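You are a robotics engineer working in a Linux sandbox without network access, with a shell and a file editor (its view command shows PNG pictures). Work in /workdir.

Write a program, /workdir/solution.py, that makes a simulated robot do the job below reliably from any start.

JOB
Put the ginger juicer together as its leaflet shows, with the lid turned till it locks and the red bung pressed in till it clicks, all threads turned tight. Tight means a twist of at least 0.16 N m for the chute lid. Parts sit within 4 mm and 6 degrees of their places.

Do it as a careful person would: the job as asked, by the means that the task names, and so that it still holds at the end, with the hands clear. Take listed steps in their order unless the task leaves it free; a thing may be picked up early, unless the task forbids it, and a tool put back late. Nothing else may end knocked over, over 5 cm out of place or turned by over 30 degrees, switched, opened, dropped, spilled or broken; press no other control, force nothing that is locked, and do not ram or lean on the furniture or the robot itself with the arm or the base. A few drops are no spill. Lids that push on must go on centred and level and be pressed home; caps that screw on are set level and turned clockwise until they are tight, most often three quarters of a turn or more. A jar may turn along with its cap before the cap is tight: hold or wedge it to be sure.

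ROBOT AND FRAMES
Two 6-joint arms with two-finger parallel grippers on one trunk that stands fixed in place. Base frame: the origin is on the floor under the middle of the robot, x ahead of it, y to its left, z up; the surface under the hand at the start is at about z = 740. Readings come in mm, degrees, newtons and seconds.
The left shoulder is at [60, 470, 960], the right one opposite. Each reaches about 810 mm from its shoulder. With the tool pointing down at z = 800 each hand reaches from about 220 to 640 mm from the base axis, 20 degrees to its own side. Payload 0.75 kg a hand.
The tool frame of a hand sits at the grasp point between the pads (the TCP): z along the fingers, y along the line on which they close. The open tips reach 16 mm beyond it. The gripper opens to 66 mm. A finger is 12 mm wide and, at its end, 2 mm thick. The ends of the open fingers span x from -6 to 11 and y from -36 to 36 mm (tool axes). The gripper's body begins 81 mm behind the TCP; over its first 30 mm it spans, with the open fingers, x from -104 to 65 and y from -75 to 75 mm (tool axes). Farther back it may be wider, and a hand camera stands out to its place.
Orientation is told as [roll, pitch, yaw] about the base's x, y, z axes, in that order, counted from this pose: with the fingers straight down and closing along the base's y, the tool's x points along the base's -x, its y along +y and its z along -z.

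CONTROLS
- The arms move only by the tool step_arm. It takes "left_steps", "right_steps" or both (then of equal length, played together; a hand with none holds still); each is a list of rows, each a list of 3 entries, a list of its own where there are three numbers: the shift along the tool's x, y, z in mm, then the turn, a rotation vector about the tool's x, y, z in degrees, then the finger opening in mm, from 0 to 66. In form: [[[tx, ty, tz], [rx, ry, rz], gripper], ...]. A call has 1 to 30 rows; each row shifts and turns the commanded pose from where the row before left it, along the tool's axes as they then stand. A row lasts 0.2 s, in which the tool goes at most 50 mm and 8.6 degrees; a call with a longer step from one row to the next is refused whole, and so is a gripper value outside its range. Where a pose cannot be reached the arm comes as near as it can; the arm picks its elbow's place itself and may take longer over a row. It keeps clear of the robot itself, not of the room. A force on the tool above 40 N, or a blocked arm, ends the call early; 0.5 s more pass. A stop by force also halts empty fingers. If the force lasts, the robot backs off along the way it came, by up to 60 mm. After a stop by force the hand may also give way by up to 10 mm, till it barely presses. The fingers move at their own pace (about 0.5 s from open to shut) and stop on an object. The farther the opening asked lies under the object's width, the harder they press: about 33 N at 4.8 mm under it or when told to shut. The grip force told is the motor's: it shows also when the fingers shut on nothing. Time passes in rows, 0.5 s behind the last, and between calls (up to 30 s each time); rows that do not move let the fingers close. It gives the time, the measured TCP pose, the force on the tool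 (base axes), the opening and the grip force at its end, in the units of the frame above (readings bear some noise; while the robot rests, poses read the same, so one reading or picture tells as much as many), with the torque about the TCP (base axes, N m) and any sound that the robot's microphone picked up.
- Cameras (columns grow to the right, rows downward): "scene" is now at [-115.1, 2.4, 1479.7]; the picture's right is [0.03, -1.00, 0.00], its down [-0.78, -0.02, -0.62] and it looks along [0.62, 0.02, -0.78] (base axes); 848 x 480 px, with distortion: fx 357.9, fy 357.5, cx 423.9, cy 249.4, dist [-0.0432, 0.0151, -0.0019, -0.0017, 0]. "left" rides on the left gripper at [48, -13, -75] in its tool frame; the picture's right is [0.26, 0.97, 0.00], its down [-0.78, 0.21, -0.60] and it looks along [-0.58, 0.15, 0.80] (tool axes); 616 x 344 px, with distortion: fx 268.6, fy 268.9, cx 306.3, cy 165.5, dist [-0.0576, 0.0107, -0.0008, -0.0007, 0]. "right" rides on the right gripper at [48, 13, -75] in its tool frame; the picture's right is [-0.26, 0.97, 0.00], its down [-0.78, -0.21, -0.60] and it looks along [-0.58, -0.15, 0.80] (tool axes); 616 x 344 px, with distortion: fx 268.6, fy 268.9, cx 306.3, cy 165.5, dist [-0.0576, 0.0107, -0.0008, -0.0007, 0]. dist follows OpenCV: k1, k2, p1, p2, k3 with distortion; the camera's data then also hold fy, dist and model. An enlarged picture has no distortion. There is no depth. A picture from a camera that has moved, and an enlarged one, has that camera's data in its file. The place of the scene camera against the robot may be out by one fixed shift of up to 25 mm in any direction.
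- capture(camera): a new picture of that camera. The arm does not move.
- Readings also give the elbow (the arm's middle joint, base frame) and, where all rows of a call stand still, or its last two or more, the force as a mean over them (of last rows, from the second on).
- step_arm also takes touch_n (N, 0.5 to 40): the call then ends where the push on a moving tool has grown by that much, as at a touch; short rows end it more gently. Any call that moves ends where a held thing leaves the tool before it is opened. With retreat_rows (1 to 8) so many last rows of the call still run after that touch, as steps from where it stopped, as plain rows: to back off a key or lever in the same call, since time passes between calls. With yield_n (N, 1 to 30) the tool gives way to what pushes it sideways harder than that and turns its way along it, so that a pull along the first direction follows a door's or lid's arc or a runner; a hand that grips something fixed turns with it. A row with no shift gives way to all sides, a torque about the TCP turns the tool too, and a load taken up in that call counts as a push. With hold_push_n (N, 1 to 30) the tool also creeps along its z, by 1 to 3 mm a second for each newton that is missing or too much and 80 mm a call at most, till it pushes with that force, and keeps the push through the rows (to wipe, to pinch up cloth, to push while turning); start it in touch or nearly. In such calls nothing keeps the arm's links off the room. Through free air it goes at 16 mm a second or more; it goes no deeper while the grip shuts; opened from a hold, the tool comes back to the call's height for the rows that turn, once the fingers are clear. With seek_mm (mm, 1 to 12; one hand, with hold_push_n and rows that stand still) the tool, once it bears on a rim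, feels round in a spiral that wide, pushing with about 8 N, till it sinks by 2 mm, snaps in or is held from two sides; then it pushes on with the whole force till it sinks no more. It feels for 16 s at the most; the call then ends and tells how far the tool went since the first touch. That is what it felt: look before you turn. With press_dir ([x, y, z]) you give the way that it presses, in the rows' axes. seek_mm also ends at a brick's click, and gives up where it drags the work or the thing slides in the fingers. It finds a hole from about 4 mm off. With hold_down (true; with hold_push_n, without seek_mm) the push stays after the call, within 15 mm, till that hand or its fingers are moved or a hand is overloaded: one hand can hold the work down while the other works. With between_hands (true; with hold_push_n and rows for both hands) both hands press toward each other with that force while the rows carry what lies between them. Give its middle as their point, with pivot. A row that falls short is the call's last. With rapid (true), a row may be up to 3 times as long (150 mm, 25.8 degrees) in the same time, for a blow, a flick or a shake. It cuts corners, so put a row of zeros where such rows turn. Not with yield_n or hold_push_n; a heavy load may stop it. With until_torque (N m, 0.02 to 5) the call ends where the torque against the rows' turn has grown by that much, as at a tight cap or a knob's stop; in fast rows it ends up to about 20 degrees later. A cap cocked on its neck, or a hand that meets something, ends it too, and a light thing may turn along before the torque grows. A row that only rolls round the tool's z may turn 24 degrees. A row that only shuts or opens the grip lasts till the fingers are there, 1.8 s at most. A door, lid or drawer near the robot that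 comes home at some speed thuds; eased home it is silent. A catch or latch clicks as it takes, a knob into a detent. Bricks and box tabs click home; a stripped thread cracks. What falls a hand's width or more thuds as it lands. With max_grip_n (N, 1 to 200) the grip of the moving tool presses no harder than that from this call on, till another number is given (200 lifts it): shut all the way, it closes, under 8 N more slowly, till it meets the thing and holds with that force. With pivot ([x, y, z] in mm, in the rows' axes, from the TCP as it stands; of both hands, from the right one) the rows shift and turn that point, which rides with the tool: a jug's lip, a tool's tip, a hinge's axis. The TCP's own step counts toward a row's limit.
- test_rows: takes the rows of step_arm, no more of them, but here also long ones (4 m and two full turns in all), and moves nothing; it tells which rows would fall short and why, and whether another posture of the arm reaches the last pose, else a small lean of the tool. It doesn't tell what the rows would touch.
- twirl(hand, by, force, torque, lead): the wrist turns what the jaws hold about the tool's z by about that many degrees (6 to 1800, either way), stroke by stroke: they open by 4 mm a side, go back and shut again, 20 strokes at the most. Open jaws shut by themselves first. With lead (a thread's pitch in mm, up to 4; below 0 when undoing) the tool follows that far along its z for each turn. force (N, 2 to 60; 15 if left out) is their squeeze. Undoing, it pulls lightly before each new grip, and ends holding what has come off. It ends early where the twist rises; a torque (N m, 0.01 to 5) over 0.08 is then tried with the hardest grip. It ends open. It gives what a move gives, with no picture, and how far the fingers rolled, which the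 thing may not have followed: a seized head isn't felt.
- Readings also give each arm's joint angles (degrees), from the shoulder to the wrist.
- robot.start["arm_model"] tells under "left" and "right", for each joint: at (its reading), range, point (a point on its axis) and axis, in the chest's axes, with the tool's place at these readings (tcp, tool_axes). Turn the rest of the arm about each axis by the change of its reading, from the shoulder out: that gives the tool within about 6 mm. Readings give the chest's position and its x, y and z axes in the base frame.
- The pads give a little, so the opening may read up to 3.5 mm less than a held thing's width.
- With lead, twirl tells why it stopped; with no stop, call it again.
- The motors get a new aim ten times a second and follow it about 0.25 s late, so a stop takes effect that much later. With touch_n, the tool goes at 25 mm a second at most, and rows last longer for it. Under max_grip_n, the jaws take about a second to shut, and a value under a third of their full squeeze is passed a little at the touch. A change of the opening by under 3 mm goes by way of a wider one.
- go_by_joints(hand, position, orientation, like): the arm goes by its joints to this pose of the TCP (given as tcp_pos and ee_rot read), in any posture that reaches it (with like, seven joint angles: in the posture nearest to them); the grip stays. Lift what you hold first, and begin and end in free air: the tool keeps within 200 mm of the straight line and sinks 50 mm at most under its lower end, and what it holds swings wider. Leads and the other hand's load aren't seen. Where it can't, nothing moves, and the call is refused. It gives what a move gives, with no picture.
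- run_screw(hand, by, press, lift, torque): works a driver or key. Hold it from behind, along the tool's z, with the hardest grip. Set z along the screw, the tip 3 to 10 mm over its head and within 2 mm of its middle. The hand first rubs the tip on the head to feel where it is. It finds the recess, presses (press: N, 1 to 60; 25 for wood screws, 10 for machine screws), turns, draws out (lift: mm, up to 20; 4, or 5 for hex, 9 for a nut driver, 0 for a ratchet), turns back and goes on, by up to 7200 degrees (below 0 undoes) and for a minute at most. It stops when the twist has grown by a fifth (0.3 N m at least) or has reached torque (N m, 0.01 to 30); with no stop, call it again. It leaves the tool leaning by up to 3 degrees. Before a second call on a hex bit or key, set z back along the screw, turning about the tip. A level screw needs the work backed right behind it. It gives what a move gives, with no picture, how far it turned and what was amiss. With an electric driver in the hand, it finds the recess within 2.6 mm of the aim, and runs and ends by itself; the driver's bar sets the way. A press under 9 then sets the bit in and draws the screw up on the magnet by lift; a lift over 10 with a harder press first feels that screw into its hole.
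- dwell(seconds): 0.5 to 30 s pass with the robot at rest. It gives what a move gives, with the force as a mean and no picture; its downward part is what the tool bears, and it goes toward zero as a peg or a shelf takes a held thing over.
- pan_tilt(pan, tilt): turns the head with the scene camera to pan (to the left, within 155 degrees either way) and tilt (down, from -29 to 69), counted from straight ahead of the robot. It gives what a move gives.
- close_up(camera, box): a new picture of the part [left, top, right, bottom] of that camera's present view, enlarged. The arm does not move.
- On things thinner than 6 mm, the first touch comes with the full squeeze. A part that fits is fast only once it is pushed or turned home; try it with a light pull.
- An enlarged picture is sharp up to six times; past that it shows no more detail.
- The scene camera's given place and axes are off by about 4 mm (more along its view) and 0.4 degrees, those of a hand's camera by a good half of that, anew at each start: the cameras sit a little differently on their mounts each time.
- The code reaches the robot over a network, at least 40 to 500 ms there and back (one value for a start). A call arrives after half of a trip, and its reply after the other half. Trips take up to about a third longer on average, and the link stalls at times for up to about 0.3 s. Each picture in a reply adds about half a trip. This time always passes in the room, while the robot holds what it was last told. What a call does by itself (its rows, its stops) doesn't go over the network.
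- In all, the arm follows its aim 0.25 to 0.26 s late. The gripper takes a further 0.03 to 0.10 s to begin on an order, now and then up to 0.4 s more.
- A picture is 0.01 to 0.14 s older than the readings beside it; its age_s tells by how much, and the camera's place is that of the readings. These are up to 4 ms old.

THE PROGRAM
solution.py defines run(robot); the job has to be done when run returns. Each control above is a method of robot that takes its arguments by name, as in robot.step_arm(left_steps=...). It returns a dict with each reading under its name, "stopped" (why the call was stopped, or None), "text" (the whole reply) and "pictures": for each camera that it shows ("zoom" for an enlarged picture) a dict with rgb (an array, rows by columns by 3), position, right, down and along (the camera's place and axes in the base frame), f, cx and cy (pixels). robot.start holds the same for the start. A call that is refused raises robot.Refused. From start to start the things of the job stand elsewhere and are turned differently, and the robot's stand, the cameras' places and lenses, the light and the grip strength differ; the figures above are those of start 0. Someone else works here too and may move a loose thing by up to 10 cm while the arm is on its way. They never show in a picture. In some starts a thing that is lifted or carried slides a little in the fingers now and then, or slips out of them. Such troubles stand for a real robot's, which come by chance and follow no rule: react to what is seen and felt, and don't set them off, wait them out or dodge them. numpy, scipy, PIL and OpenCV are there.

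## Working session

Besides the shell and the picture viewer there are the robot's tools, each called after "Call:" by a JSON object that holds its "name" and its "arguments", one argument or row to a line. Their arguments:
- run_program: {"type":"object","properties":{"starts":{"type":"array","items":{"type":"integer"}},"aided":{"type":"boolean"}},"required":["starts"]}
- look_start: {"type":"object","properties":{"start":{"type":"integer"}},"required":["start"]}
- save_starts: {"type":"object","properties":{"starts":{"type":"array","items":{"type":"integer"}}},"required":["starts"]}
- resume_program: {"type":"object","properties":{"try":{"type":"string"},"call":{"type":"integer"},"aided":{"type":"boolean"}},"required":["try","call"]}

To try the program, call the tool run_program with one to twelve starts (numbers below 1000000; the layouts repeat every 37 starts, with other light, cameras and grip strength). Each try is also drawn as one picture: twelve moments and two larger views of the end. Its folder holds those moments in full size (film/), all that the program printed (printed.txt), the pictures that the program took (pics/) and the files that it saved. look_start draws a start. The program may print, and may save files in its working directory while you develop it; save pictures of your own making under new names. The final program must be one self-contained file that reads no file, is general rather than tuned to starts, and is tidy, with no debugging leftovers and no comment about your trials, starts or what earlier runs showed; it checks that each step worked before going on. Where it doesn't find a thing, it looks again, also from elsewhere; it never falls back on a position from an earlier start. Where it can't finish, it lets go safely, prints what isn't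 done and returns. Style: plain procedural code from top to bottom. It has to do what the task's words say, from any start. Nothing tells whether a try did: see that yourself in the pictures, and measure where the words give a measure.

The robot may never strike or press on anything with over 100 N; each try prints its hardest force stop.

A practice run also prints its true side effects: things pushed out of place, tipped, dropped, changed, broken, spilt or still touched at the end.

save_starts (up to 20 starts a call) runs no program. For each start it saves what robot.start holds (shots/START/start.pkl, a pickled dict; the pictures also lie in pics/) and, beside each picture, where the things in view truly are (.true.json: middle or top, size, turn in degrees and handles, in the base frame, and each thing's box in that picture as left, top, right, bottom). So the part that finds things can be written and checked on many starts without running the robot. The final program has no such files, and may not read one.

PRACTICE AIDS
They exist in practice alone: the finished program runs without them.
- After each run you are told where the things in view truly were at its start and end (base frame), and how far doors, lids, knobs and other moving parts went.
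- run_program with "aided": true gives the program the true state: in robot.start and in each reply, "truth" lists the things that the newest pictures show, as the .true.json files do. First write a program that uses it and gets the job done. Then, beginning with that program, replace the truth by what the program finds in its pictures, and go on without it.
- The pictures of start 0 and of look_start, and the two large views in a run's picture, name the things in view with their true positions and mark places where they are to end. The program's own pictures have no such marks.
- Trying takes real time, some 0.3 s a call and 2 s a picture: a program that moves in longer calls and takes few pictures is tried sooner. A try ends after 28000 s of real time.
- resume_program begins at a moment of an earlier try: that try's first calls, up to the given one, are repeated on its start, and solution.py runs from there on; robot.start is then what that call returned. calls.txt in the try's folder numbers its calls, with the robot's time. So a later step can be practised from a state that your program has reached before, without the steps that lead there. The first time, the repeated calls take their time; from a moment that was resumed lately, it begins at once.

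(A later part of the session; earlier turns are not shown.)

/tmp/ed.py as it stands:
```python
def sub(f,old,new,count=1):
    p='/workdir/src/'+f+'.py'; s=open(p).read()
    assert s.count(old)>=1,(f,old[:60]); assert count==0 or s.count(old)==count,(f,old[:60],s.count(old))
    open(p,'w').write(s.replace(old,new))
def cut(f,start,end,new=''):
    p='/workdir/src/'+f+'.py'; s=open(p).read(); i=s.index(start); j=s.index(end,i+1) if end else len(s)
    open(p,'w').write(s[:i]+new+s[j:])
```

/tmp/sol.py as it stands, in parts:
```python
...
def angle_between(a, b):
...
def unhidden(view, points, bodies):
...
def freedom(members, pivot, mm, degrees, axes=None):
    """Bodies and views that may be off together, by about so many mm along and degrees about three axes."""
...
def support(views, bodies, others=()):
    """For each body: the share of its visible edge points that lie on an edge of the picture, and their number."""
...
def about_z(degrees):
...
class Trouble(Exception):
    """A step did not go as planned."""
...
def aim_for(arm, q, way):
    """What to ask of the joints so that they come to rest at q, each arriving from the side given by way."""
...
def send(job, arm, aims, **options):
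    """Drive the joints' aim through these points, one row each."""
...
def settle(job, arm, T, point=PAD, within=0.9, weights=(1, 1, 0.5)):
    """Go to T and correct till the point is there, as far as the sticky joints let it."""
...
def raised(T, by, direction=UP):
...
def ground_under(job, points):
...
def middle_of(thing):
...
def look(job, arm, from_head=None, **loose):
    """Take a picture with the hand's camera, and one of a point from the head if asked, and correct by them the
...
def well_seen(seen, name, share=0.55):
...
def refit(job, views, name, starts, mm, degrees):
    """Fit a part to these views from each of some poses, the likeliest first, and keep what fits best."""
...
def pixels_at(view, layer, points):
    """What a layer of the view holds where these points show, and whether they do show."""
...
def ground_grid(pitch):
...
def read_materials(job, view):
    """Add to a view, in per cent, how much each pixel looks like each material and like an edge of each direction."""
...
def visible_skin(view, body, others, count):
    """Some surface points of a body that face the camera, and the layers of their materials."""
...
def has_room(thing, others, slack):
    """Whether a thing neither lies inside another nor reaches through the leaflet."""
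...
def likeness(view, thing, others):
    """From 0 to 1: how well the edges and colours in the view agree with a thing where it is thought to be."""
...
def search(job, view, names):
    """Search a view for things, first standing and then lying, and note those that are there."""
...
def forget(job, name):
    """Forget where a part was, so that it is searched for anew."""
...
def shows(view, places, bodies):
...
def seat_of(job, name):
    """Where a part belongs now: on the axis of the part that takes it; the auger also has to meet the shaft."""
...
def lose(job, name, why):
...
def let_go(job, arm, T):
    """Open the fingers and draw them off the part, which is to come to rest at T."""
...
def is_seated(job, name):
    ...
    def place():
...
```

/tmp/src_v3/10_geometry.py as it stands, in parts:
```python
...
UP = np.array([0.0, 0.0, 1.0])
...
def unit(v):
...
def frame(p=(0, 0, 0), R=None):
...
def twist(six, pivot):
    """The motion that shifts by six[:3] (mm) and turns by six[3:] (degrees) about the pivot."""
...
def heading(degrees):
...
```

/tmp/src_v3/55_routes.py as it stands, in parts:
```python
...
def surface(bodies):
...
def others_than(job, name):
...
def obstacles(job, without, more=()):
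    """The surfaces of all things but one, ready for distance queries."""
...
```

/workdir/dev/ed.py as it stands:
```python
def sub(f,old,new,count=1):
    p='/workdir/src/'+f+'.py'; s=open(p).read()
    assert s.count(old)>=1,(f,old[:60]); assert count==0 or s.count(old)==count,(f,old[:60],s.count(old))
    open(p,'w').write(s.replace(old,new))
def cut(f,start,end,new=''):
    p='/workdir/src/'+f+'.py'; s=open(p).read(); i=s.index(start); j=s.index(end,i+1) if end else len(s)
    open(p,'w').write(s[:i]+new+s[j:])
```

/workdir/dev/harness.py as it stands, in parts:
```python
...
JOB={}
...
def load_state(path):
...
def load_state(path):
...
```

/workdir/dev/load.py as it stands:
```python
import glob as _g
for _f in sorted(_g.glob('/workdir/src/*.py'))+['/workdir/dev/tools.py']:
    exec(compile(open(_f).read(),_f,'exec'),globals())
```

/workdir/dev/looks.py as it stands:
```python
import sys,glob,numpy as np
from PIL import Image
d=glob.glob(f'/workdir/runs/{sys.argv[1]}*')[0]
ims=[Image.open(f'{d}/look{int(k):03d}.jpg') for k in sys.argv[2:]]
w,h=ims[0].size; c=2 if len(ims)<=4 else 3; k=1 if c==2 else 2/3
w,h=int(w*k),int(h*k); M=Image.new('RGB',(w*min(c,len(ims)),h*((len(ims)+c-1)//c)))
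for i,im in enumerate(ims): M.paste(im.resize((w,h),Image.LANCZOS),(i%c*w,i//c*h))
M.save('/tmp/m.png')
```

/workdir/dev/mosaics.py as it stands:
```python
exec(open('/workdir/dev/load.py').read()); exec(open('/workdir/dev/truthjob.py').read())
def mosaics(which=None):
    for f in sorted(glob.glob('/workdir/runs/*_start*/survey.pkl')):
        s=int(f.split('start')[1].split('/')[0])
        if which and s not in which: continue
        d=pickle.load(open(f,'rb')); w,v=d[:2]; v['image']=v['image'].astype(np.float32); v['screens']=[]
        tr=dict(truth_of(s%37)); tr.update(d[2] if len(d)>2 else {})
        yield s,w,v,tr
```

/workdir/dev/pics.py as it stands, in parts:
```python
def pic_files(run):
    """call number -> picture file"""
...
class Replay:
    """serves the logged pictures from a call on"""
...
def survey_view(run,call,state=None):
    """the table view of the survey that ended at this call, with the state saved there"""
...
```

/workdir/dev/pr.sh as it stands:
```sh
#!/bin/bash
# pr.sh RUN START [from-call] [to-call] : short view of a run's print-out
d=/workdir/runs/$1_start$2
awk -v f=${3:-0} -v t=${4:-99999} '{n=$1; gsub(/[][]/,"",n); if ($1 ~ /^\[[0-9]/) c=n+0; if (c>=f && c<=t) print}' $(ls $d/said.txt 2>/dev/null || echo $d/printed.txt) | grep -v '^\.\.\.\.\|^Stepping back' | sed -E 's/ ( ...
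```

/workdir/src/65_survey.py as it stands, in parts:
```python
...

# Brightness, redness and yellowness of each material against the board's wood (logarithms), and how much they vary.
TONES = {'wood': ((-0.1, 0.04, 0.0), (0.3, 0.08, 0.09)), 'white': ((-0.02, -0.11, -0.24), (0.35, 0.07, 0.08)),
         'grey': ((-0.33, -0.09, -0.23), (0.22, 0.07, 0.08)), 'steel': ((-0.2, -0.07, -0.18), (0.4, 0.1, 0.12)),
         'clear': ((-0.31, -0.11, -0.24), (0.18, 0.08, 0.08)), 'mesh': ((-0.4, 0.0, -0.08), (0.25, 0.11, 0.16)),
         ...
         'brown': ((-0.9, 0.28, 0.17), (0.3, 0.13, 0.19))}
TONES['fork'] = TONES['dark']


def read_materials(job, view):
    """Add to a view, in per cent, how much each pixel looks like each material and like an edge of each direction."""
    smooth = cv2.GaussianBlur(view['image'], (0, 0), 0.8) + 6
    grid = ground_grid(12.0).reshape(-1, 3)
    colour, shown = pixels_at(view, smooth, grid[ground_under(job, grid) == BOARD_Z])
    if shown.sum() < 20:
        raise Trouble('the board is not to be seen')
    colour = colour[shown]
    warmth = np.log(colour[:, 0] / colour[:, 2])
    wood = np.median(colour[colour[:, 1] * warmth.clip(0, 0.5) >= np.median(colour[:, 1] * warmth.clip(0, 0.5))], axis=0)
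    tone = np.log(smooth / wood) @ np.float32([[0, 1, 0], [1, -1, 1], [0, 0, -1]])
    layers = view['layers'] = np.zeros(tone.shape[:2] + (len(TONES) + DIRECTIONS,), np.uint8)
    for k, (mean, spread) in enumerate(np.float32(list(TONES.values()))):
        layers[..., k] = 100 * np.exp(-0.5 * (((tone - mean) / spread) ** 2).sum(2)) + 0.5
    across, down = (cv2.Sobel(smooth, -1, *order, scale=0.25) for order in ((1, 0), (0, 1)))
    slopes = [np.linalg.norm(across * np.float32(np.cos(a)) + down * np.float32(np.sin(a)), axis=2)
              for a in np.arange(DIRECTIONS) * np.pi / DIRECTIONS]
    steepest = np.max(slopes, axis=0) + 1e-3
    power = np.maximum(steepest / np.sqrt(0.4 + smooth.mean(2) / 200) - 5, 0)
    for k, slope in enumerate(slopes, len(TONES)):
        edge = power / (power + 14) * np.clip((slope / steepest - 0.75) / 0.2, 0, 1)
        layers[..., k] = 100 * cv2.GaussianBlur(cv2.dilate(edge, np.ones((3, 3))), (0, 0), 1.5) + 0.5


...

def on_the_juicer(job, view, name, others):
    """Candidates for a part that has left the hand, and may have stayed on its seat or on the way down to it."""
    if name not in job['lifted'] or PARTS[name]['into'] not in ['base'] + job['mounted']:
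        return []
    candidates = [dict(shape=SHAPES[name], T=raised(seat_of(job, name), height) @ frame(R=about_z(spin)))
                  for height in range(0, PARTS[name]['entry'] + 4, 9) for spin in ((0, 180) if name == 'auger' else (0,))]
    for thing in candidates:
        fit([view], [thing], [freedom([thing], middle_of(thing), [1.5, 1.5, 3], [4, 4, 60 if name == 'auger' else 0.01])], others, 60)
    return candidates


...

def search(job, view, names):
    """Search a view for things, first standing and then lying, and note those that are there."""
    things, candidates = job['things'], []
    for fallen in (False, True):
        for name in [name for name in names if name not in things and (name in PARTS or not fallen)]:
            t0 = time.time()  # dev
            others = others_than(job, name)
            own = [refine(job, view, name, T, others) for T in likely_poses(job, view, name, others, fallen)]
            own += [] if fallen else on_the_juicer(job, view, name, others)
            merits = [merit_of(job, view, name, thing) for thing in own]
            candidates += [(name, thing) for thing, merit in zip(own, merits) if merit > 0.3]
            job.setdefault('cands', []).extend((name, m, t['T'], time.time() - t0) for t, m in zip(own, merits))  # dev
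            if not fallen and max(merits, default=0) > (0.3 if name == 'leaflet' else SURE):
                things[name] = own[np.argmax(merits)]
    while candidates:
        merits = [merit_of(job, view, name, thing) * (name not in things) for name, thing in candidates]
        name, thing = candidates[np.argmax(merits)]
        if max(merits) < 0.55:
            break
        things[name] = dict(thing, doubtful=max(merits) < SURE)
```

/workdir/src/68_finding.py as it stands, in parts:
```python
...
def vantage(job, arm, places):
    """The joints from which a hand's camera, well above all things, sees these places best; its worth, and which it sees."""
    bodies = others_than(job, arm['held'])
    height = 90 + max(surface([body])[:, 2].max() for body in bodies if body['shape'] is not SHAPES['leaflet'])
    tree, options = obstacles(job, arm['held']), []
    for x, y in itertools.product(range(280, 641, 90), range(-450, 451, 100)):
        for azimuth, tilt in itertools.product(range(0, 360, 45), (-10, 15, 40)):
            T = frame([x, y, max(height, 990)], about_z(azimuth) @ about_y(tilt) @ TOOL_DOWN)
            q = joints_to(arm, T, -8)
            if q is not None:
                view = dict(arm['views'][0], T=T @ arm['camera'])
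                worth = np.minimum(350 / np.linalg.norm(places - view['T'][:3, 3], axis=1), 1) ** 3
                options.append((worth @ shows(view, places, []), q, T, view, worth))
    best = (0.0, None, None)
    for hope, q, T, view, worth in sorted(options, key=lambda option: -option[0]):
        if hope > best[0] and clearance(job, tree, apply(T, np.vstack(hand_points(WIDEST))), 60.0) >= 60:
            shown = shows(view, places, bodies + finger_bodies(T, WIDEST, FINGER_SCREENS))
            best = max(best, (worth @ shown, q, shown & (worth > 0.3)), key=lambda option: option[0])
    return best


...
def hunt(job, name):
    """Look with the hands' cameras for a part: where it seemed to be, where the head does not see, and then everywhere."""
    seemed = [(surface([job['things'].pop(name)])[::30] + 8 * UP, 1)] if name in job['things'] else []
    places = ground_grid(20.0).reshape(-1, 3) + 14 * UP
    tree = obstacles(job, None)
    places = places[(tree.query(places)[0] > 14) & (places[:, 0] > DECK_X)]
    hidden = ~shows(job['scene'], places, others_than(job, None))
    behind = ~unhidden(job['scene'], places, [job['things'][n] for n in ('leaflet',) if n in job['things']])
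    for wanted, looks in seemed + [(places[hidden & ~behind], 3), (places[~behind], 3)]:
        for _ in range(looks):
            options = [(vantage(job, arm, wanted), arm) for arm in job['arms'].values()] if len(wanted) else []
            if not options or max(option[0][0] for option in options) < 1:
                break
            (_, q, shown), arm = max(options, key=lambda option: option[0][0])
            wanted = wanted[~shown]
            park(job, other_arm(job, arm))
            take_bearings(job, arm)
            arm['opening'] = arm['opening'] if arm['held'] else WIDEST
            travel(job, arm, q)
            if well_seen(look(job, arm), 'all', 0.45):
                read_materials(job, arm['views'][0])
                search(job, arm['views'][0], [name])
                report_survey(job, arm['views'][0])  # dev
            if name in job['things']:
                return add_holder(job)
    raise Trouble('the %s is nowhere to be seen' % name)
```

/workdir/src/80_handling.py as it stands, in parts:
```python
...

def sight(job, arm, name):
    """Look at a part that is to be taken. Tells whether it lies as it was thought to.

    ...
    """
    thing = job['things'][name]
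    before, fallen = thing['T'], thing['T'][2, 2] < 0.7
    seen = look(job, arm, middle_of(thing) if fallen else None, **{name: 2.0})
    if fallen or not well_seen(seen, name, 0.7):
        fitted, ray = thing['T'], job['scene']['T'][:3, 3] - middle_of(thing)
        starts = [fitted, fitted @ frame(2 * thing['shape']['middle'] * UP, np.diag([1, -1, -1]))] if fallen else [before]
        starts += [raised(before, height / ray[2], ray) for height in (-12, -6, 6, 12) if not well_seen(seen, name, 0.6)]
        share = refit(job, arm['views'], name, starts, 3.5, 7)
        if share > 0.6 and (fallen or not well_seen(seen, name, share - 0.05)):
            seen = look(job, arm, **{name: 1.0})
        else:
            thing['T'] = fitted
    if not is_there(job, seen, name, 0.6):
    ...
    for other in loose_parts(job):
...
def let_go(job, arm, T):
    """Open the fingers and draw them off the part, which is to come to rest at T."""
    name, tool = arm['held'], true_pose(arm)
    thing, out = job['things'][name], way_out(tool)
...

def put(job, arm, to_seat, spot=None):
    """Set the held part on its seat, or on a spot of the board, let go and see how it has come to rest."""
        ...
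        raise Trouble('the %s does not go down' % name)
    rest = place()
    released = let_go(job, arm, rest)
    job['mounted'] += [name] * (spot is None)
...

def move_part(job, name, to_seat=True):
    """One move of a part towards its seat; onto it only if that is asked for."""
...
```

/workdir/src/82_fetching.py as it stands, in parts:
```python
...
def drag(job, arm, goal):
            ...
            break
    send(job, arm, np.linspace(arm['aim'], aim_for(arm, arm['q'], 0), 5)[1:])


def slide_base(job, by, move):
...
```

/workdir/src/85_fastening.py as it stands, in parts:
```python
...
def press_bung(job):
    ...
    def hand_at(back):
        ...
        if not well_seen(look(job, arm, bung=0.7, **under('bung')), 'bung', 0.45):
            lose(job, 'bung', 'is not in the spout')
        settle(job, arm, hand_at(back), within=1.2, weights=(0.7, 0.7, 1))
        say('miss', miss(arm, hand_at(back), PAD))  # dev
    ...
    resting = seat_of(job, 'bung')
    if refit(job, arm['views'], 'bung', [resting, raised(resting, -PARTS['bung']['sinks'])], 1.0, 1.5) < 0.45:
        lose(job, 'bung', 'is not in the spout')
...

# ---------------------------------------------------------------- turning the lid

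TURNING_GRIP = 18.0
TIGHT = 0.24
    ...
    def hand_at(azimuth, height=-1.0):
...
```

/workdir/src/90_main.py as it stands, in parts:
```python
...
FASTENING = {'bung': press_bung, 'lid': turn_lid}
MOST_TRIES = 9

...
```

View /tmp/m.png

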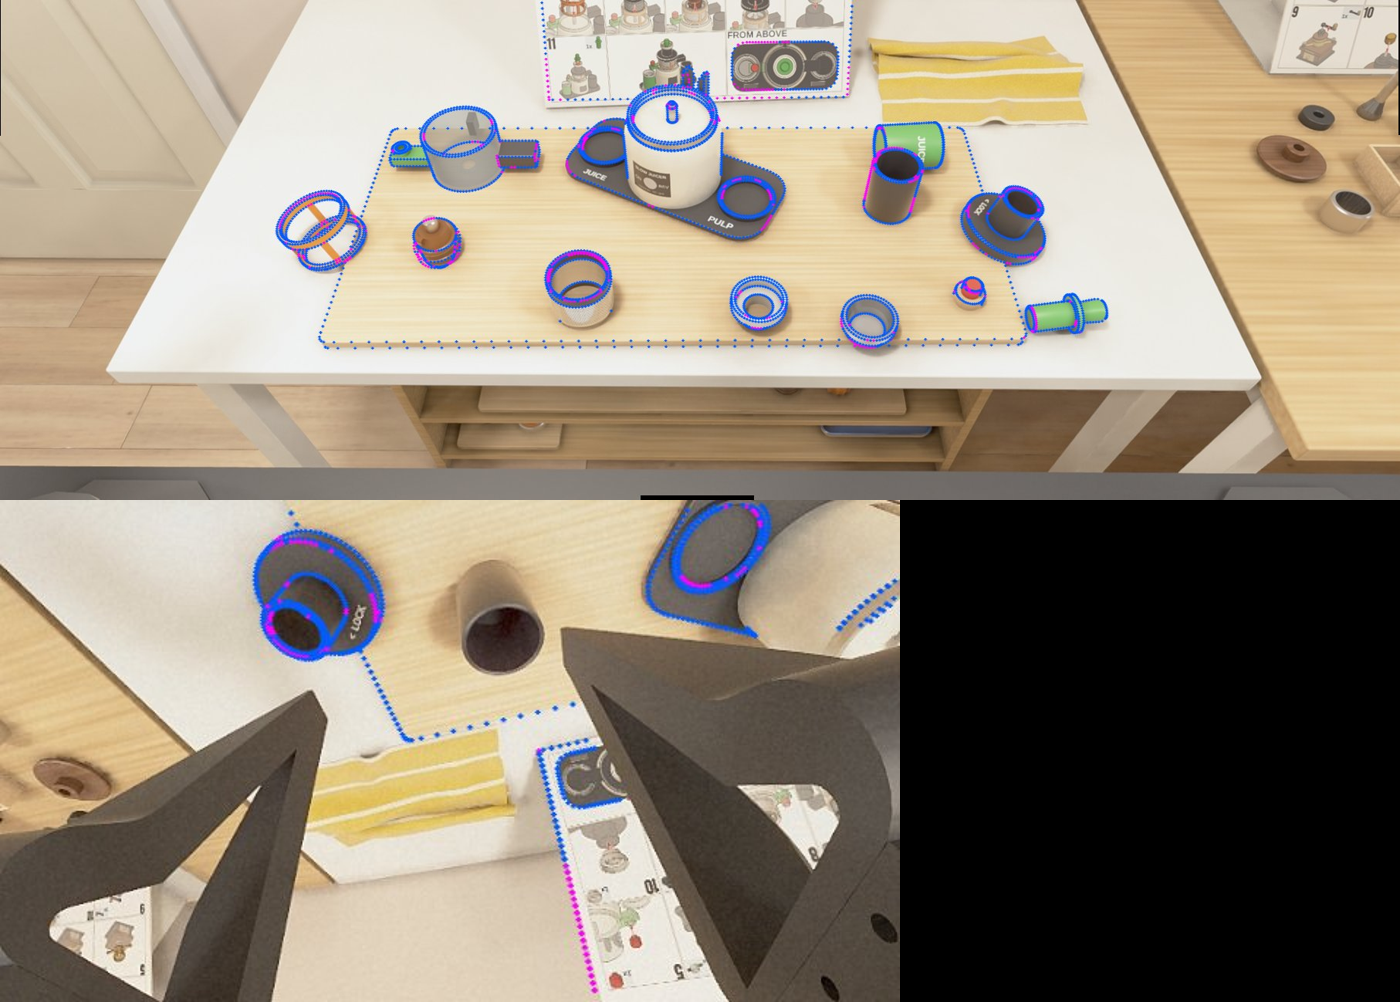

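```bash
cd /workdir; rm -rf /tmp/src_v4; cp -r src /tmp/src_v4; python - <<'E'
exec(open('/workdir/dev/ed.py').read())
# glossy dark plastic
sub('65_survey',"""TONES['fork'] = TONES['dark']
""","""TONES['fork'] = TONES['dark']
SHEEN = ((-0.65, 0.04, -0.04), (0.35, 0.1, 0.13))
""")
sub('65_survey',"""    for k, (mean, spread) in enumerate(np.float32(list(TONES.values()))):
        layers[..., k] = 100 * np.exp(-0.5 * (((tone - mean) / spread) ** 2).sum(2)) + 0.5
""","""
    def match(mean, spread):
        return np.exp(-0.5 * (((tone - np.float32(mean)) / np.float32(spread)) ** 2).sum(2))

    for k, material in enumerate(TONES):
        layers[..., k] = 100 * np.maximum(match(*TONES[material]), 0.4 * match(*SHEEN) if material == 'dark' else 0) + 0.5
""")
sub('65_survey',"and how much they vary.\n","and how much they vary.\n# Dark plastic may also show the sheen of the wood that it mirrors.\n")
cut('65_survey','def on_the_juicer','def search','''def stuck_poses(job, name):
    """How a part may rest at its seat: on it, on the way down to it, or, the bung, leaning in its hole."""
    seat = seat_of(job, name)
    if name == 'bung':
        return [seat] + [seat @ twist(np.r_[0, 0, 0, 20 * heading(angle)], 4 * UP) for angle in range(0, 360, 60)]
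    return [raised(seat, height) @ frame(R=about_z(spin))
            for height in range(0, PARTS[name]['entry'] + 4, 9) for spin in ((0, 180) if name == 'auger' else (0,))]


def on_the_juicer(job, view, name, others):
    """Candidates for a part that has left the hand and may have stayed at its seat."""
    if name not in job['lifted'] or PARTS[name]['into'] not in ['base'] + job['mounted']:
        return []
    candidates = [dict(shape=SHAPES[name], T=T) for T in stuck_poses(job, name)]
    for thing in candidates:
        fit([view], [thing], [freedom([thing], middle_of(thing), [1.5, 1.5, 3], [4, 4, 60 if name == 'auger' else 0.01])], others, 60)
    return candidates


def merit_of(job, view, name, thing):
    """A candidate's likeness, lessened if it is not upright and if it may be no more than a picture on the leaflet."""
    others, eye = others_than(job, name), view['T'][:3, 3]
    if not has_room(thing, others, 2):
        return 0.0
    backdrop = [other for other in others if other['shape'] is SHAPES['leaflet'] and name != 'base']
    printed = not unhidden(view, [middle_of(thing) + 300 * unit(middle_of(thing) - eye)], backdrop)[0]
    return likeness(view, thing, others) * np.interp(thing['T'][2, 2], [-1, 0, 0.8], [0.87, 0.95, 1]) * (0.85 if printed else 1)


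''')
sub('65_survey',"printed = not unhidden(view, [middle_of(thing) + 300 * unit(middle_of(thing) - eye)], backdrop)[0]",
 "printed = not unhidden(view, middle_of(thing)[None] + 300 * unit(middle_of(thing) - eye), backdrop)[0]")
# confirm first
sub('68_finding',"seemed = [(surface([job['things'].pop(name)])[::30] + 8 * UP, 1)] if name in job['things'] else []",
 "seemed = [(surface([job['things'][name]])[::30] + 8 * UP, 1)] if name in job['things'] else []")
sub('68_finding',"""            if well_seen(look(job, arm), 'all', 0.45):
                read_materials""","""            seen = look(job, arm, **{name: 2.0})
            if not well_seen(seen, name, 0.68):
                forget(job, name)
            if name not in job['things'] and well_seen(look(job, arm) if name in seen else seen, 'all', 0.45):
                read_materials""")
sub('68_finding',"""    raise Trouble('the %s is nowhere to be seen' % name)""","""    lose(job, name, 'is nowhere to be seen')""")
sub('68_finding',"hidden = ~shows(job['scene'], places, others_than(job, None))","hidden = ~shows(job['scene'], places, others_than(job, name))")
sub('68_finding',"    tree = obstacles(job, None)\n    places = places[(tree","    tree = obstacles(job, name)\n    places = places[(tree")
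sub('68_finding',"    bodies = others_than(job, arm['held'])\n","    bodies = others_than(job, arm['held'])\n")
# handling
sub('80_handling',"""        starts = [fitted, fitted @ frame(2 * thing['shape']['middle'] * UP, np.diag([1, -1, -1]))] if fallen else [before]
""","""        starts = [fitted, end_for_end(thing)] if fallen else [before]
""")
sub('80_handling',"def sight(job, arm, name):",'''def end_for_end(thing):
    return thing['T'] @ frame(2 * thing['shape']['middle'] * UP, np.diag([1, -1, -1]))


def sight(job, arm, name):''')
sub('80_handling',"""    \"\"\"Open the fingers and draw them off the part, which is to come to rest at T.\"\"\"
    name, tool""","""    \"\"\"Stop pressing, open the fingers and draw them off the part, which is to come to rest at T.\"\"\"
    send(job, arm, [aim_for(arm, arm['q'], 0)])
    name, tool""")
sub('82_fetching',"""            break
    send(job, arm, np.linspace(arm['aim'], aim_for(arm, arm['q'], 0), 5)[1:])
""","""            break
    send(job, arm, np.linspace(arm['aim'], aim_for(arm, arm['q'], 0), 5)[1:])
""")
sub('80_handling',"def put(job, arm, to_seat, spot=None):",'''def check_seat(job, arm, name, starts):
    """Find from the last look how a part rests that was left on its seat. One that does not sit right is not mounted."""
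    share = refit(job, arm['views'], name, starts, 1.0, 1.5)
    if name == 'bung' and share < 0.62:
        share = refit(job, arm['views'], name, [job['things'][name]['T']] + stuck_poses(job, name), 1.5, 5)
    if share < 0.5:
        lose(job, name, 'has not stayed on its seat')
    if not is_seated(job, name):
        job['mounted'].remove(name)


def put(job, arm, to_seat, spot=None):''')
cut('80_handling',"    rest = place()\n","def move_part",'''    thing = job['things'][name]
    released = let_go(job, arm, place())
    job['mounted'] += [name] * (spot is None)
    look(job, arm, middle_of(thing), **{name: 1.0}, **loose)
    if spot is None:
        check_seat(job, arm, name, [thing['T'], released])
    elif refit(job, arm['views'], name, [thing['T'], released] + [end_for_end(thing)] * (not arm['sure'] or spot[2, 2] < 0.7), 2.5, 4) < 0.5:
        lose(job, name, 'has not stayed where it was put')


''')
sub('90_main',"MOST_TRIES = 9","MOST_TRIES = 16")
E
grep -n "def others_than" -A8 src/55_routes.py; grep -n "def obstacles" -A12 src/55_routes.py; grep -n "def hides" -A25 src/10_geometry.py; grep -n "def twist" -A6 src/10_geometry.py
```

```text
27:def others_than(job, name):
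28-    return [thing for other, thing in job['things'].items() if other not in (name, 'board')]
29-
30-
31-def obstacles(job, without, more=()):
32-    """The surfaces of all things but one, ready for distance queries."""
33-    return cKDTree(surface(others_than(job, without) + list(more)))
34-
35-
31:def obstacles(job, without, more=()):
32-    """The surfaces of all things but one, ready for distance queries."""
33-    return cKDTree(surface(others_than(job, without) + list(more)))
34-
35-
36-def other_arm(job, arm):
37-    return job['arms'][HANDS[arm['hand'] == 'left']]
38-
39-
40-def clearance(job, tree, points, far=45.0):
41-    points = points[points[:, 2] < tree.maxes[2] + far]
42-    if not len(points):
43-        return far
159:def hides(form, points, eye):
160-    """Which points (in the shape's frame) the shape hides from the eye."""
161-    hidden = np.zeros(len(points), bool)
162-    ray = eye - points
163-    s = np.clip(((form['middle'] - points) * ray).sum(1) / (ray * ray).sum(1), 0, 1)
164-    near = np.flatnonzero(np.linalg.norm(points + s[:, None] * ray - form['middle'], axis=1) < form['reach'])
165-    for solid in form['solids']:
166-        if solid['colour'] == 'clear' or not len(near):
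167-            continue
168-        o, d = points[near], ray[near]
169-        if 'planes' in solid:
170-            height = o @ solid['planes'][:, :3].T + solid['planes'][:, 3]
171-            rate = d @ solid['planes'][:, :3].T + 1e-9
172-            t = -height / rate
173-            hit = np.maximum(np.where(rate < 0, t, 0).max(1), 0) < np.minimum(np.where(rate > 0, t, 1).min(1), 1)
174-        else:
175-            o = o - solid['centre']
176-            z0 = solid['a'][:, 1]
177-            rise = solid['b'][:, 1] - z0
178-            rise = np.where(np.abs(rise) < 0.01, 0.01, rise)
179-            slope = (solid['b'][:, 0] - solid['a'][:, 0]) / rise
180-            r, dr = solid['a'][:, 0] + slope * (o[:, 2:] - z0), slope * d[:, 2:]
181-            A = (d[:, :2] ** 2).sum(1)[:, None] - dr * dr + 1e-9
182-            B = (o[:, :2] * d[:, :2]).sum(1)[:, None] - r * dr
183-            disc = B * B - A * ((o[:, :2] ** 2).sum(1)[:, None] - r * r)
184-            root = np.sqrt(np.maximum(disc, 0))
46:def twist(six, pivot):
47-    """The motion that shifts by six[:3] (mm) and turns by six[3:] (degrees) about the pivot."""
48-    R = turn(six[3:])
49-    return frame(pivot + six[:3] - R @ pivot, R)
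50-
51-
52-def between(A, B, share):
```

```bash
cd /workdir; python - <<'E'
exec(open('/workdir/dev/ed.py').read())
sub('65_survey',"""    others, eye = others_than(job, name), view['T'][:3, 3]
""","""    others, middle = others_than(job, name), middle_of(thing)
""")
sub('65_survey',"""    backdrop = [other for other in others if other['shape'] is SHAPES['leaflet'] and name != 'base']
    printed = not unhidden(view, middle_of(thing)[None] + 300 * unit(middle_of(thing) - eye), backdrop)[0]
""","""    backdrop = [other for other in others if other['shape'] is SHAPES['leaflet'] and middle[2] < BOARD_Z + 45]
    printed = not unhidden(view, middle[None] + 300 * unit(middle - view['T'][:3, 3]), backdrop)[0]
""")
sub('85_fastening',"""            lose(job, 'bung', 'is not in the spout')
        settle(job, arm, hand_at(back)""","""            check_seat(job, arm, 'bung', [seat_of(job, 'bung')])
        if 'bung' not in job['mounted']:
            raise Trouble('the bung leans in the spout')
        settle(job, arm, hand_at(back)""")
cut('85_fastening',"    if refit(job, arm['views'], 'bung', [resting,","\n\n# ---------------------------------------------------------------- turning the lid","""    check_seat(job, arm, 'bung', [resting, raised(resting, -PARTS['bung']['sinks'])])
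    sunk = job['pinches'] > 2 and (resting - things['bung']['T'])[2, 3] > PARTS['bung']['sinks'] - 1.5
    if 'bung' in job['mounted'] and (clicked or sunk):
        job['fastened'].append('bung')
""")
E
sed -n 62,72p src/85_fastening.py; python -c "
exec(open('/workdir/dev/harness.py').read()); print(SHAPES['base']['middle'], SHAPES['bowl']['middle'])"; mkdir -p /tmp/w; cd /tmp/w; export OMP_NUM_THREADS=1 OPENBLAS_NUM_THREADS=1; (python /workdir/dev/test_survey.py 115 114 121 138 20 22 > /tmp/t1.txt 2>&1 &); python /workdir/dev/test_survey.py 111 112 117 124 29 31; sleep 5; cat /tmp/t1.txt
```

```text
    clicked = any('snap' in sound or 'click' in sound for sound in job['sounds'][heard:])
    home = abs(arm['width'] - (top - PARTS['bung']['sinks'] - SPOUT_UNDERSIDE)) < 3
    say('pinch', arm['width'], job['sounds'][heard:], tr_line('bowl', 'bung'))  # dev
    set_fingers(job, arm, opening - 3)
    arm['exit'] = raised(true_pose(arm), -45, true_pose(arm)[:3, 2])
    withdraw(job, arm)
    things['bung']['T'] = raised(seat_of(job, 'bung'), -PARTS['bung']['sinks'] * clicked)
    seen = look(job, arm, middle_of(things['bung']), bung=0.5, bowl=1.5, base=0.3)
    say(tr_line('bowl', 'bung'))  # dev
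    if clicked and (home or well_seen(seen, 'bung', 0.45)):
        return job['fastened'].append('bung')
[ 0.    2.55 63.9 ] [-1.05  9.5  30.7 ]
29 cam 3.2 board [-17.  -4.] 0.4s all 30s  base 0.90/0.77 11s; leaf 0.68/0.56 3s; bowl 0.80/0.48 9s;
31 cam -1.0 board [ -4. -15.] 0.3s all 26s  base 0.88/0.76 9s; bowl 0.93/0.53 9s; stra 0.68/0.32;
111 cam 7.2 board [ 3. -6.] 0.3s all 29s  base 0.88/0.72 10s; leaf 0.60/0.36 3s; bowl 0.89/0.24 8s; stra 0.69/0.36; auge 0.71/0.19; bung 0.76/0.00 [e3 t0/0];
112 cam 2.2 board [-13.  12.] 0.4s all 28s  base 0.89/0.78 13s; bowl 0.91/0.49 6s;
117 cam 4.9 board [-11.  -1.] 0.4s all 25s  base 0.85/0.70 10s; bowl 0.90/0.00 7s; lid 0.86/0.25 [e4 t0/9]; push 0.82/0.44 [e3 t-0/82]; cage 0.83/0.22 [e3 t0/0];
124 cam 3.2 board [-10.   6.] 0.3s all 19s  base 0.86/0.76 8s; bowl 0.93/0.44 6s; stra 0.72/0.36;
22 cam 9.7 board [  7. -12.] 0.5s all 40s  base 0.90/0.78 15s; leaf 0.72/0.50 4s; bowl 0.93/0.44 9s; hopp 0.40/0.22 MISSING 6s;
20 cam -0.6 board [  2. -10.] 0.3s all 24s  base 0.88/0.74 11s; bowl 0.94/0.49 6s;
20 cam -0.6 board [  2. -10.] 0.3s all 26s  base 0.87/0.74 10s; bowl 0.93/0.51 7s;
22 cam 9.6 board [  8. -12.] 0.4s all 30s  base 0.90/0.78 11s; bowl 0.94/0.44 7s; hopp 0.32/0.30 MISSING 5s;
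114 cam 4.0 board [-7. 17.] 0.3s all 24s  base 0.81/0.74 9s; bowl 0.94/0.56 6s; auge 0.67/0.46 [e3 t1/25];
```

```bash
sleep 45; cat /tmp/t1.txt; cd /tmp/w; export OMP_NUM_THREADS=1 OPENBLAS_NUM_THREADS=1; cat > /tmp/t2.py <<'E'
exec(open('/workdir/dev/harness.py').read()); exec(open('/workdir/dev/pics.py').read())
run_='044_start115'
job=load_state(f'/workdir/runs/{run_}/state215.pkl'); JOB.update(job)
L,F=pic_files(run_)
for call,hand in ((218,'right'),):
    r=Replay(run_,call); job['robot']=JOB['robot']=r
    arm=job['arms'][next(iter(L[call][2]['pictures']))]
    seen=look(job,arm,**{'pulp cup':2.0}); print(seen)
    v=arm['views'][0]; read_materials(job,v); print(merit_of(job,v,'pulp cup',job['things']['pulp cup']))
    job['things'].pop('pulp cup'); job['cands']=[]; search(job,v,['pulp cup']); print([(round(c[1],2),c[2][:3,3].round()) for c in job['cands']])
job,v=survey_view('044_start114',181); job['things'].pop('bung'); job['cands']=[]; search(job,v,['bung']); print([(round(c[1],2),c[2][:3,3].round(),round(angle_between(c[2][:3,2],UP))) for c in job['cands']])
job,v=survey_view('044_start114',229); job['things'].pop('bung'); job['cands']=[]; search(job,v,['bung']); print([(round(c[1],2),c[2][:3,3].round(),round(angle_between(c[2][:3,2],UP))) for c in job['cands']])
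E
python /tmp/t2.py
```

```text
22 cam 9.7 board [  7. -12.] 0.5s all 40s  base 0.90/0.78 15s; leaf 0.72/0.50 4s; bowl 0.93/0.44 9s; hopp 0.40/0.22 MISSING 6s;
20 cam -0.6 board [  2. -10.] 0.3s all 24s  base 0.88/0.74 11s; bowl 0.94/0.49 6s;
20 cam -0.6 board [  2. -10.] 0.3s all 26s  base 0.87/0.74 10s; bowl 0.93/0.51 7s;
22 cam 9.6 board [  8. -12.] 0.4s all 30s  base 0.90/0.78 11s; bowl 0.94/0.44 7s; hopp 0.32/0.30 MISSING 5s;
114 cam 4.0 board [-7. 17.] 0.3s all 24s  base 0.81/0.74 9s; bowl 0.94/0.56 6s; auge 0.67/0.46 [e3 t1/25];
115 cam 3.5 board [ -0. -11.] 0.2s all 20s  base 0.84/0.67 7s; bowl 0.91/0.53 6s; stra 0.69/0.28; push 0.80/0.41 [e3 t0/82]; auge 0.70/0.29;
121 cam 7.5 board [ -3. -14.] 0.2s all 24s  base 0.89/0.79 8s; bowl 0.93/0.49 9s; auge 0.71/0.12;
138 cam 2.8 board [-14. -10.] 0.3s all 24s  base 0.90/0.81 9s; bowl 0.95/0.47 7s; juic 0.71/0.64;
{'board': (1.0, 31), 'base': (0.8938487821190795, 239), 'lid': (0.8555191365459083, 375), 'pusher': (0.0, 0), 'pulp cup': (0.8770820293714946, 200), 'juice cup': (0.0, 0), 'all': (np.float64(0.8767644272254136), 845)}
0.480671101185905
[(np.float64(0.48), array([ 553., -224.,  752.])), (np.float64(0.0), array([726.,  40., 751.])), (np.float64(0.0), array([722.,  30., 740.])), (np.float64(0.0), array([722.,  54., 747.])), (np.float64(0.39), array([ 724., -167.,  746.])), (0.0, array([742.,  43., 768.])), (np.float64(0.46), array([ 554., -224.,  824.])), (0.0, array([722.,  48., 768.])), (0.0, array([775.,  25., 768.])), (np.float64(0.0), array([725.,  29., 768.]))]
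[(np.float64(0.6), array([715.,  22., 746.]), 0), (np.float64(0.33), array([736.,  28., 746.]), 0), (np.float64(0.43), array([700.,  23., 746.]), 0), (np.float64(0.61), array([557.,  21., 884.]), 6), (np.float64(0.81), array([554.,  22., 884.]), 28), (np.float64(0.57), array([555.,  20., 883.]), 18), (np.float64(0.49), array([558.,  19., 884.]), 24), (np.float64(0.6), array([559.,  20., 887.]), 26), (np.float64(0.63), array([558.,  22., 887.]), 20), (np.float64(0.66), array([556.,  23., 883.]), 9)]
[(np.float64(0.44), array([707.,  23., 746.]), 0), (np.float64(0.27), array([725.,  25., 746.]), 0), (np.float64(0.18), array([702.,  44., 746.]), 0), (np.float64(0.81), array([556.,  21., 880.]), 16), (np.float64(0.62), array([553.,  18., 887.]), 25), (np.float64(0.42), array([554.,  16., 887.]), 23), (np.float64(0.55), array([555.,  15., 880.]), 13), (np.float64(0.82), array([556.,  21., 883.]), 23), (np.float64(0.81), array([556.,  22., 882.]), 24), (np.float64(0.79), array([556.,  23., 880.]), 18)]
```

```bash
cd /tmp/w; export OMP_NUM_THREADS=1 OPENBLAS_NUM_THREADS=1; cat > /tmp/t2.py <<'E'
exec(open('/workdir/dev/harness.py').read()); exec(open('/workdir/dev/pics.py').read())
run_='044_start115'
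job=load_state(f'/workdir/runs/{run_}/state215.pkl'); JOB.update(job)
L,F=pic_files(run_)
def tones(job,v,name):
    smooth=cv2.GaussianBlur(v['image'],(0,0),0.8)+6
    grid=ground_grid(12.0).reshape(-1,3); colour,shown=pixels_at(v,smooth,grid[ground_under(job,grid)==BOARD_Z]); colour=colour[shown]
    warmth=np.log(colour[:,0]/colour[:,2]); wood=np.median(colour[colour[:,1]*warmth.clip(0,0.5)>=np.median(colour[:,1]*warmth.clip(0,0.5))],axis=0)
    tone=np.log(smooth/wood)@np.float32([[0,1,0],[1,-1,1],[0,0,-1]])
    t=job['things'][name]; P,M=visible_skin(v,t,others_than(job,name)+v['screens'],500); X=pixels_at(v,tone,P)[0]; X=X[np.argsort(X[:,0])]
    print(name,'wood',wood,len(X)); print(np.array([x.mean(0) for x in np.array_split(X,8)]).round(2).tolist())
r=Replay(run_,218); job['robot']=JOB['robot']=r
arm=job['arms'][next(iter(L[218][2]['pictures']))]
seen=look(job,arm,**{'pulp cup':2.0}); tones(job,arm['views'][0],'pulp cup'); tones(job,arm['views'][0],'lid')
job,v=survey_view(run_,123); tones(job,v,'pulp cup'); print(merit_of(job,v,'pulp cup',job['things']['pulp cup']), support([v],[job['things']['pulp cup']],others_than(job,'pulp cup')))
E
python /tmp/t2.py
```

```text
pulp cup wood [223.07 197.76 145.44] 346
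[[-2.7200000286102295, 0.5699999928474426, -0.20999999344348907], [-2.190000057220459, 0.27000001072883606, -0.23999999463558197], [-1.9700000286102295, 0.20999999344348907, -0.25], [-1.75, 0.1899999976158142, -0.23999999463558197], [-1.0199999809265137, 0.09000000357627869, -0.10999999940395355], [-0.7799999713897705, 0.10000000149011612, -0.019999999552965164], [-0.6299999952316284, 0.11999999731779099, 0.019999999552965164], [-0.49000000953674316, 0.10999999940395355, 0.019999999552965164]]
lid wood [223.07 197.76 145.44] 471
[[-2.059999942779541, 0.18000000715255737, -0.05999999865889549], [-1.7899999618530273, 0.10999999940395355, -0.15000000596046448], [-1.4700000286102295, 0.07000000029802322, -0.15000000596046448], [-1.2699999809265137, 0.029999999329447746, -0.18000000715255737], [-1.190000057220459, 0.03999999910593033, -0.1599999964237213], [-1.1200000047683716, 0.009999999776482582, -0.1899999976158142], [-1.059999942779541, 0.019999999552965164, -0.18000000715255737], [-0.7699999809265137, 0.05000000074505806, -0.09000000357627869]]
pulp cup wood [230.11 201.93 146.92] 351
[[-2.0899999141693115, 0.1899999976158142, -0.2800000011920929], [-1.8300000429153442, 0.15000000596046448, -0.28999999165534973], [-1.3300000429153442, 0.12999999523162842, -0.10000000149011612], [-1.1299999952316284, 0.09000000357627869, -0.07000000029802322], [-1.0800000429153442, 0.10000000149011612, -0.05000000074505806], [-0.9800000190734863, 0.09000000357627869, -0.05999999865889549], [-0.8299999833106995, 0.10000000149011612, -0.029999999329447746], [-0.6100000143051147, 0.05999999865889549, -0.05999999865889549]]
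0.6567863417542288 [(0.8872286728250073, 199)]
```

```bash
cd /workdir; python - <<'E'
exec(open('/workdir/dev/ed.py').read())
sub('65_survey',"SHEEN = ((-0.65, 0.04, -0.04), (0.35, 0.1, 0.13))\n","SHEEN, SHADE = ((-0.7, 0.08, -0.03), (0.35, 0.1, 0.13)), ((-2.2, 0.22, -0.24), (0.5, 0.25, 0.17))\n")
sub('65_survey',"# Dark plastic may also show the sheen of the wood that it mirrors.\n","# Dark plastic may also show the sheen of the wood that it mirrors, or lie in deep shade.\n")
sub('65_survey',"""        layers[..., k] = 100 * np.maximum(match(*TONES[material]), 0.4 * match(*SHEEN) if material == 'dark' else 0) + 0.5
""","""        also = np.maximum(0.4 * match(*SHEEN), 0.7 * match(*SHADE)) if material == 'dark' else 0
        layers[..., k] = 100 * np.maximum(match(*TONES[material]), also) + 0.5
""")
E
cd /tmp/w; export OMP_NUM_THREADS=1 OPENBLAS_NUM_THREADS=1; echo "
job=load_state(f'/workdir/runs/{run_}/state215.pkl'); JOB.update(job); job['robot']=JOB['robot']=Replay(run_,218); arm=job['arms'][next(iter(L[218][2]['pictures']))]; look(job,arm,**{'pulp cup':2.0}); read_materials(job,arm['views'][0]); print(merit_of(job,arm['views'][0],'pulp cup',job['things']['pulp cup']))" >> /tmp/t2.py; python /tmp/t2.py | tail -2; (python /workdir/dev/test_survey.py 133 141 143 146 > /tmp/t1.txt 2>&1 &); python /workdir/dev/test_survey.py 33 34 35 36; sleep 8; cat /tmp/t1.txt
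cd /workdir; bash dev/pr.sh 044 121 | grep -B14 -A3 "TROUBLE" | cut -c1-200 | head -50
```

```text
0.8043312705598087 [(0.8872286728250073, 199)]
0.7857741543143728
35 cam 4.8 board [-12.   5.] 0.4s all 30s  base 0.88/0.81 10s; bowl 0.94/0.52 10s; pulp 0.86/0.44 [e3 t0/0]; stra 0.75/0.31 [e3 t0/0]; push 0.83/0.48 [e4 t-0/82]; auge 0.72/0.31; bung 0.78/0.00 [e3 t0/0]; siev 0.87/0.47 [e3 t0/0];
33 cam 8.7 board [-8. 10.] 0.4s all 25s  base 0.89/0.77 9s; bowl 0.94/0.51 8s; lid 0.83/0.25 [e4 t0/13]; push 0.93/0.35 [e17 t0/0];
34 cam 10.9 board [ 14. -13.] 0.3s all 25s  base 0.90/0.77 9s; bowl 0.92/0.41 8s;
35 cam 4.6 board [-12.   5.] 0.4s all 28s  base 0.87/0.80 10s; bowl 0.94/0.50 9s; pulp 0.88/0.45 [e3 t0/0]; stra 0.75/0.31 [e3 t0/0]; push 0.83/0.53 [e4 t-0/82]; bung 0.79/0.00 [e3 t0/0]; siev 0.86/0.47 [e3 t0/0];
36 cam 14.0 board [ 11. -12.] 0.3s all 23s  base 0.89/0.76 9s; bowl 0.90/0.31 [e3 t0/0] 6s; pulp 0.92/0.45 [e4 t0/0]; stra 0.70/0.34; juic 0.93/0.35 [e3 t0/0]; push 0.89/0.27 [e3 t0/0]; bung 0.82/0.00 [e3 t0/0];
133 cam 10.5 board [ 7. 14.] 0.4s all 31s  base 0.89/0.77 11s; bowl 0.94/0.43 8s; hopp 0.38/0.35 MISSING 5s;
141 cam 0.0 board [ 4. 10.] 0.3s all 23s  base 0.89/0.75 9s; bowl 0.92/0.44 7s; juic 0.83/0.24 [e3 t0/17];
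143 cam 3.1 board [-7. -3.] 0.3s all 32s  base 0.89/0.78 12s; leaf 0.52/0.48 3s; bowl 0.93/0.50 [e3 t0/0] 9s; lid 0.85/0.33 [e3 t0/9]; stra 0.78/0.34 [e3 t0/0]; juic 0.94/0.34 [e3 t0/0]; cage 0.87/0.20 [e3 t0/0]; auge 0.60/0.50 [e4 t-0/20]; bung 0.82/0.00 [e3 t0/0];
146 cam -1.2 board [-8.  4.] 0.3s all 30s  base 0.85/0.79 10s; bowl 0.92/0.47 10s; stra 0.78/0.31 [e3 t0/0]; push 0.87/0.46 [e4 t-0/82]; cage 0.89/0.26 [e3 t0/0]; bung 0.78/0.00 [e3 t0/0]; siev 0.90/0.48 [e3 t0/0];
[33] nudge [-1.11 0.35 -0.44]
[33] hover miss [-1.11 0.35 -0.44]
[36] look r all=0.87/169 shift [-0.4 0. -0.1 -0.1 0. 0.1] juice cup: e [-0.3 0.3 0.8] tilt 90.1/90 foot 751.0
[36] seat miss juice cup [-0.2 1.54 0.51]
[40] look r hoppe=0.23/24 juice=0.30/313 all=0.80/2043 shift [0.3 0.2 0.2 -0.1 0.2 0.] juice cup: e [2.9 -4.1 0.8] tilt 90.7/90 foot 746.0
[40] refit juice cup [(126, 0.91, ([402.1, -90. , 780.3]), 89.9), (100, 0.91, ([402.1, -90. , 780.3]), 89.9)]
[40] STEP move_part ['juice cup'] 73
[40] PLAN juice cup right (-26.9, 67, 3.0, 1) tilt 44 cost 5.4 relay [374. 90. 752.] 1.0
[44] look r all=0.85/1759 shift [0.7 0.6 0. -0.2 -0.3 -0.4] juice cup: e [1. -0.5 0.1] tilt 90.3/90 foot 746.0
[44] refit juice cup [(59, 0.94, ([402.7, -90.3, 780.2]), 90.3), (37, 0.9, ([339. , -126. , 779.4]), 89.3)]
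[45] look r base=0.68/253 lid=0.61/140 strai=0.64/52 all=0.73/717 shift [-0. -0. -0.1 -0. 0. -0.] juice cup: e [0.8 -0.6 0.2] tilt 90.2/90 foot 746.0
[47] look r lid=0.55/100 all=0.75/624 shift [0. 0.2 -0.1 -0.1 -0. -0.1] juice cup: e [0.7 -0.7 -0.2] tilt 90.1/90 foot 746.0
[48] nudge [0.27 1.29 0.74]
[49] take miss [15.47 6.49 28.45]
[49] TROUBLE the fingers do not get round the juice cup ['stops so far: 1, the hardest at 40 N', 'stopped in row 9 (right hand): the force on the tool passed its limit at 40 N (the readings are from a
[58] board [0.97, 0.95] [427.13 16.27 740.]
[58] juicer [0.92]
[58] gone juice cup
[58] SURVEY missing [] fix [3.7 13.44] 
[58] STEP move_part ['juice cup'] 87
[58] PLAN juice cup right (-26.9, 67, 3.0, 1) tilt 44 cost 6.3 relay [374. 90. 752.] 1.0
[62] look r all=0.83/1925 shift [-0.1 0. -0. 0. 0.1 -0.] juice cup: e [0.9 -0.2 -0.] tilt 90.8/91 foot 745.0
[62] refit juice cup [(63, 0.87, ([396.7, -85.9, 780.3]), 90.8), (37, 0.82, ([333.2, -121.8, 778.9]), 88.8)]
[63] look r lid=0.54/177 strai=0.63/112 all=0.71/872 shift [-0. -0. -0. -0. -0. -0.] juice cup: e [1.1 -0.3 0.] tilt 90.9/91 foot 745.0
[65] look r lid=0.39/53 all=0.72/624 shift [0.3 -0. -0.3 0.1 0.1 -0.1] juice cup: e [0.6 -0.4 -0.4] tilt 90.7/91 foot 745.0
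[67] take miss [0.31 -0.11 0.23]
[68] width 0.0
[68] TROUBLE the juice cup is not between the fingers ['stops so far: 1, the hardest at 40 N']
[77] board [0.95, 0.95] [427.13 16.27 740.]
[77] juicer [0.9]
[77] gone pusher
--
[129] look l all=0.87/1530 shift [-0.3 -0.1 -0.6 -0.1 0.3 0.1] juice cup: e [1.6 -0.1 0.4] tilt 0.6/0 foot 789.0
[130] hover miss [0.03 0.72 0.87]
[132] look l all=0.88/1415 shift [-0.1 -0. 0.1 -0.1 0.1 0.] juice cup: e [2.1 -0.4 0.1] tilt 0.1/0 foot 776.0
[133] nudge [-0.27 0.61 -0.2]
[133] hover miss [-0.27 0.61 -0.2]
[137] look l all=0.79/139 shift [0.1 0.4 -0.2 -0.2 0.1 0.1] juice cup: e [2. -0.5 0.6] tilt 0.3/1 foot 762.0
[137] seat miss juice cup [0.89 0.13 1.19]
[141] look l pushe=0.11/19 all=0.87/1884 shift [0.1 -0.2 -0.2 0. 0.1 -0.2] juice cup: e [1.8 -0.6 -0.3] tilt 0.3/0 foot 762.0
[141] refit juice cup [(135, 0.98, ([488.9, 114.9, 761.9]), 0.3), (108, 0.98, ([488.9, 114.9, 761.9]), 0.3)]
[141] seated? juice cup [0.2 0.62 0.45] 0.3353422608284049
[141] STEP move_part ['pulp cup'] 135
[141] PLAN pulp cup right (0, 58, 56.8, 1) tilt 22 cost 0.2 
[144] look r pulp =0.29/166 pushe=0.38/67 all=0.70/833 shift [0.5 -0. 0.1 -0.3 -0.1 0.] pulp cup: e [25.8 45.7 -0.] tilt 0.0/0 foot 752.0
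[144] refit pulp cup [(-35, 0.33, ([385.1, -207.3, 753.]), 6.5), (-30, 0.32, ([388.8, -211.6, 738.4]), 5.2), (-24, 0.32, ([389.6, -210.3, 751.]), 2.0), (-19, 0.38, ([379.5, -209.3, 760.]), 10.7), (-22
[144] TROUBLE the pulp cup is not where it was ['taken']
[152] board [0.98, 0.99] [427.17 16.25 740.]
[152] juicer [0.9]
[152] gone pusher
```

```bash
cd /workdir; python dev/looks.py 044_start121 45 47 63 65; bash dev/pr.sh 044 121 0 128 | grep "PLAN\|TROUBLE\|width\|take miss" | cut -c1-150
```

```text
[14] PLAN juice cup right (0, 24, 56.8, -1) tilt -107 cost 10.6 relay [404. -96. 780.] 0.0
[24] take miss [0.14 -0.57 0.05]
[25] width 55.8
[40] PLAN juice cup right (-26.9, 67, 3.0, 1) tilt 44 cost 5.4 relay [374. 90. 752.] 1.0
[49] take miss [15.47 6.49 28.45]
[49] TROUBLE the fingers do not get round the juice cup ['stops so far: 1, the hardest at 40 N', 'stopped in row 9 (right hand): the force on the tool
[58] PLAN juice cup right (-26.9, 67, 3.0, 1) tilt 44 cost 6.3 relay [374. 90. 752.] 1.0
[67] take miss [0.31 -0.11 0.23]
[68] width 0.0
[68] TROUBLE the juice cup is not between the fingers ['stops so far: 1, the hardest at 40 N']
[80] PLAN juice cup right (0, 58, 56.8, 1) tilt 57 cost 5.7 relay [374. 90. 752.] 1.0
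[92] PLAN juice cup left (0, 58, 56.8, 1) tilt 50 cost 4.4 relay [374. 90. 752.] 1.0
[102] take miss [0.3 1.51 -0.13]
[103] width 54.7
[117] PLAN juice cup left (0, 58, 56.8, 1) tilt 22 cost 0.1 
[123] take miss [0.05 -0.72 0.02]
[124] width 55.8
```

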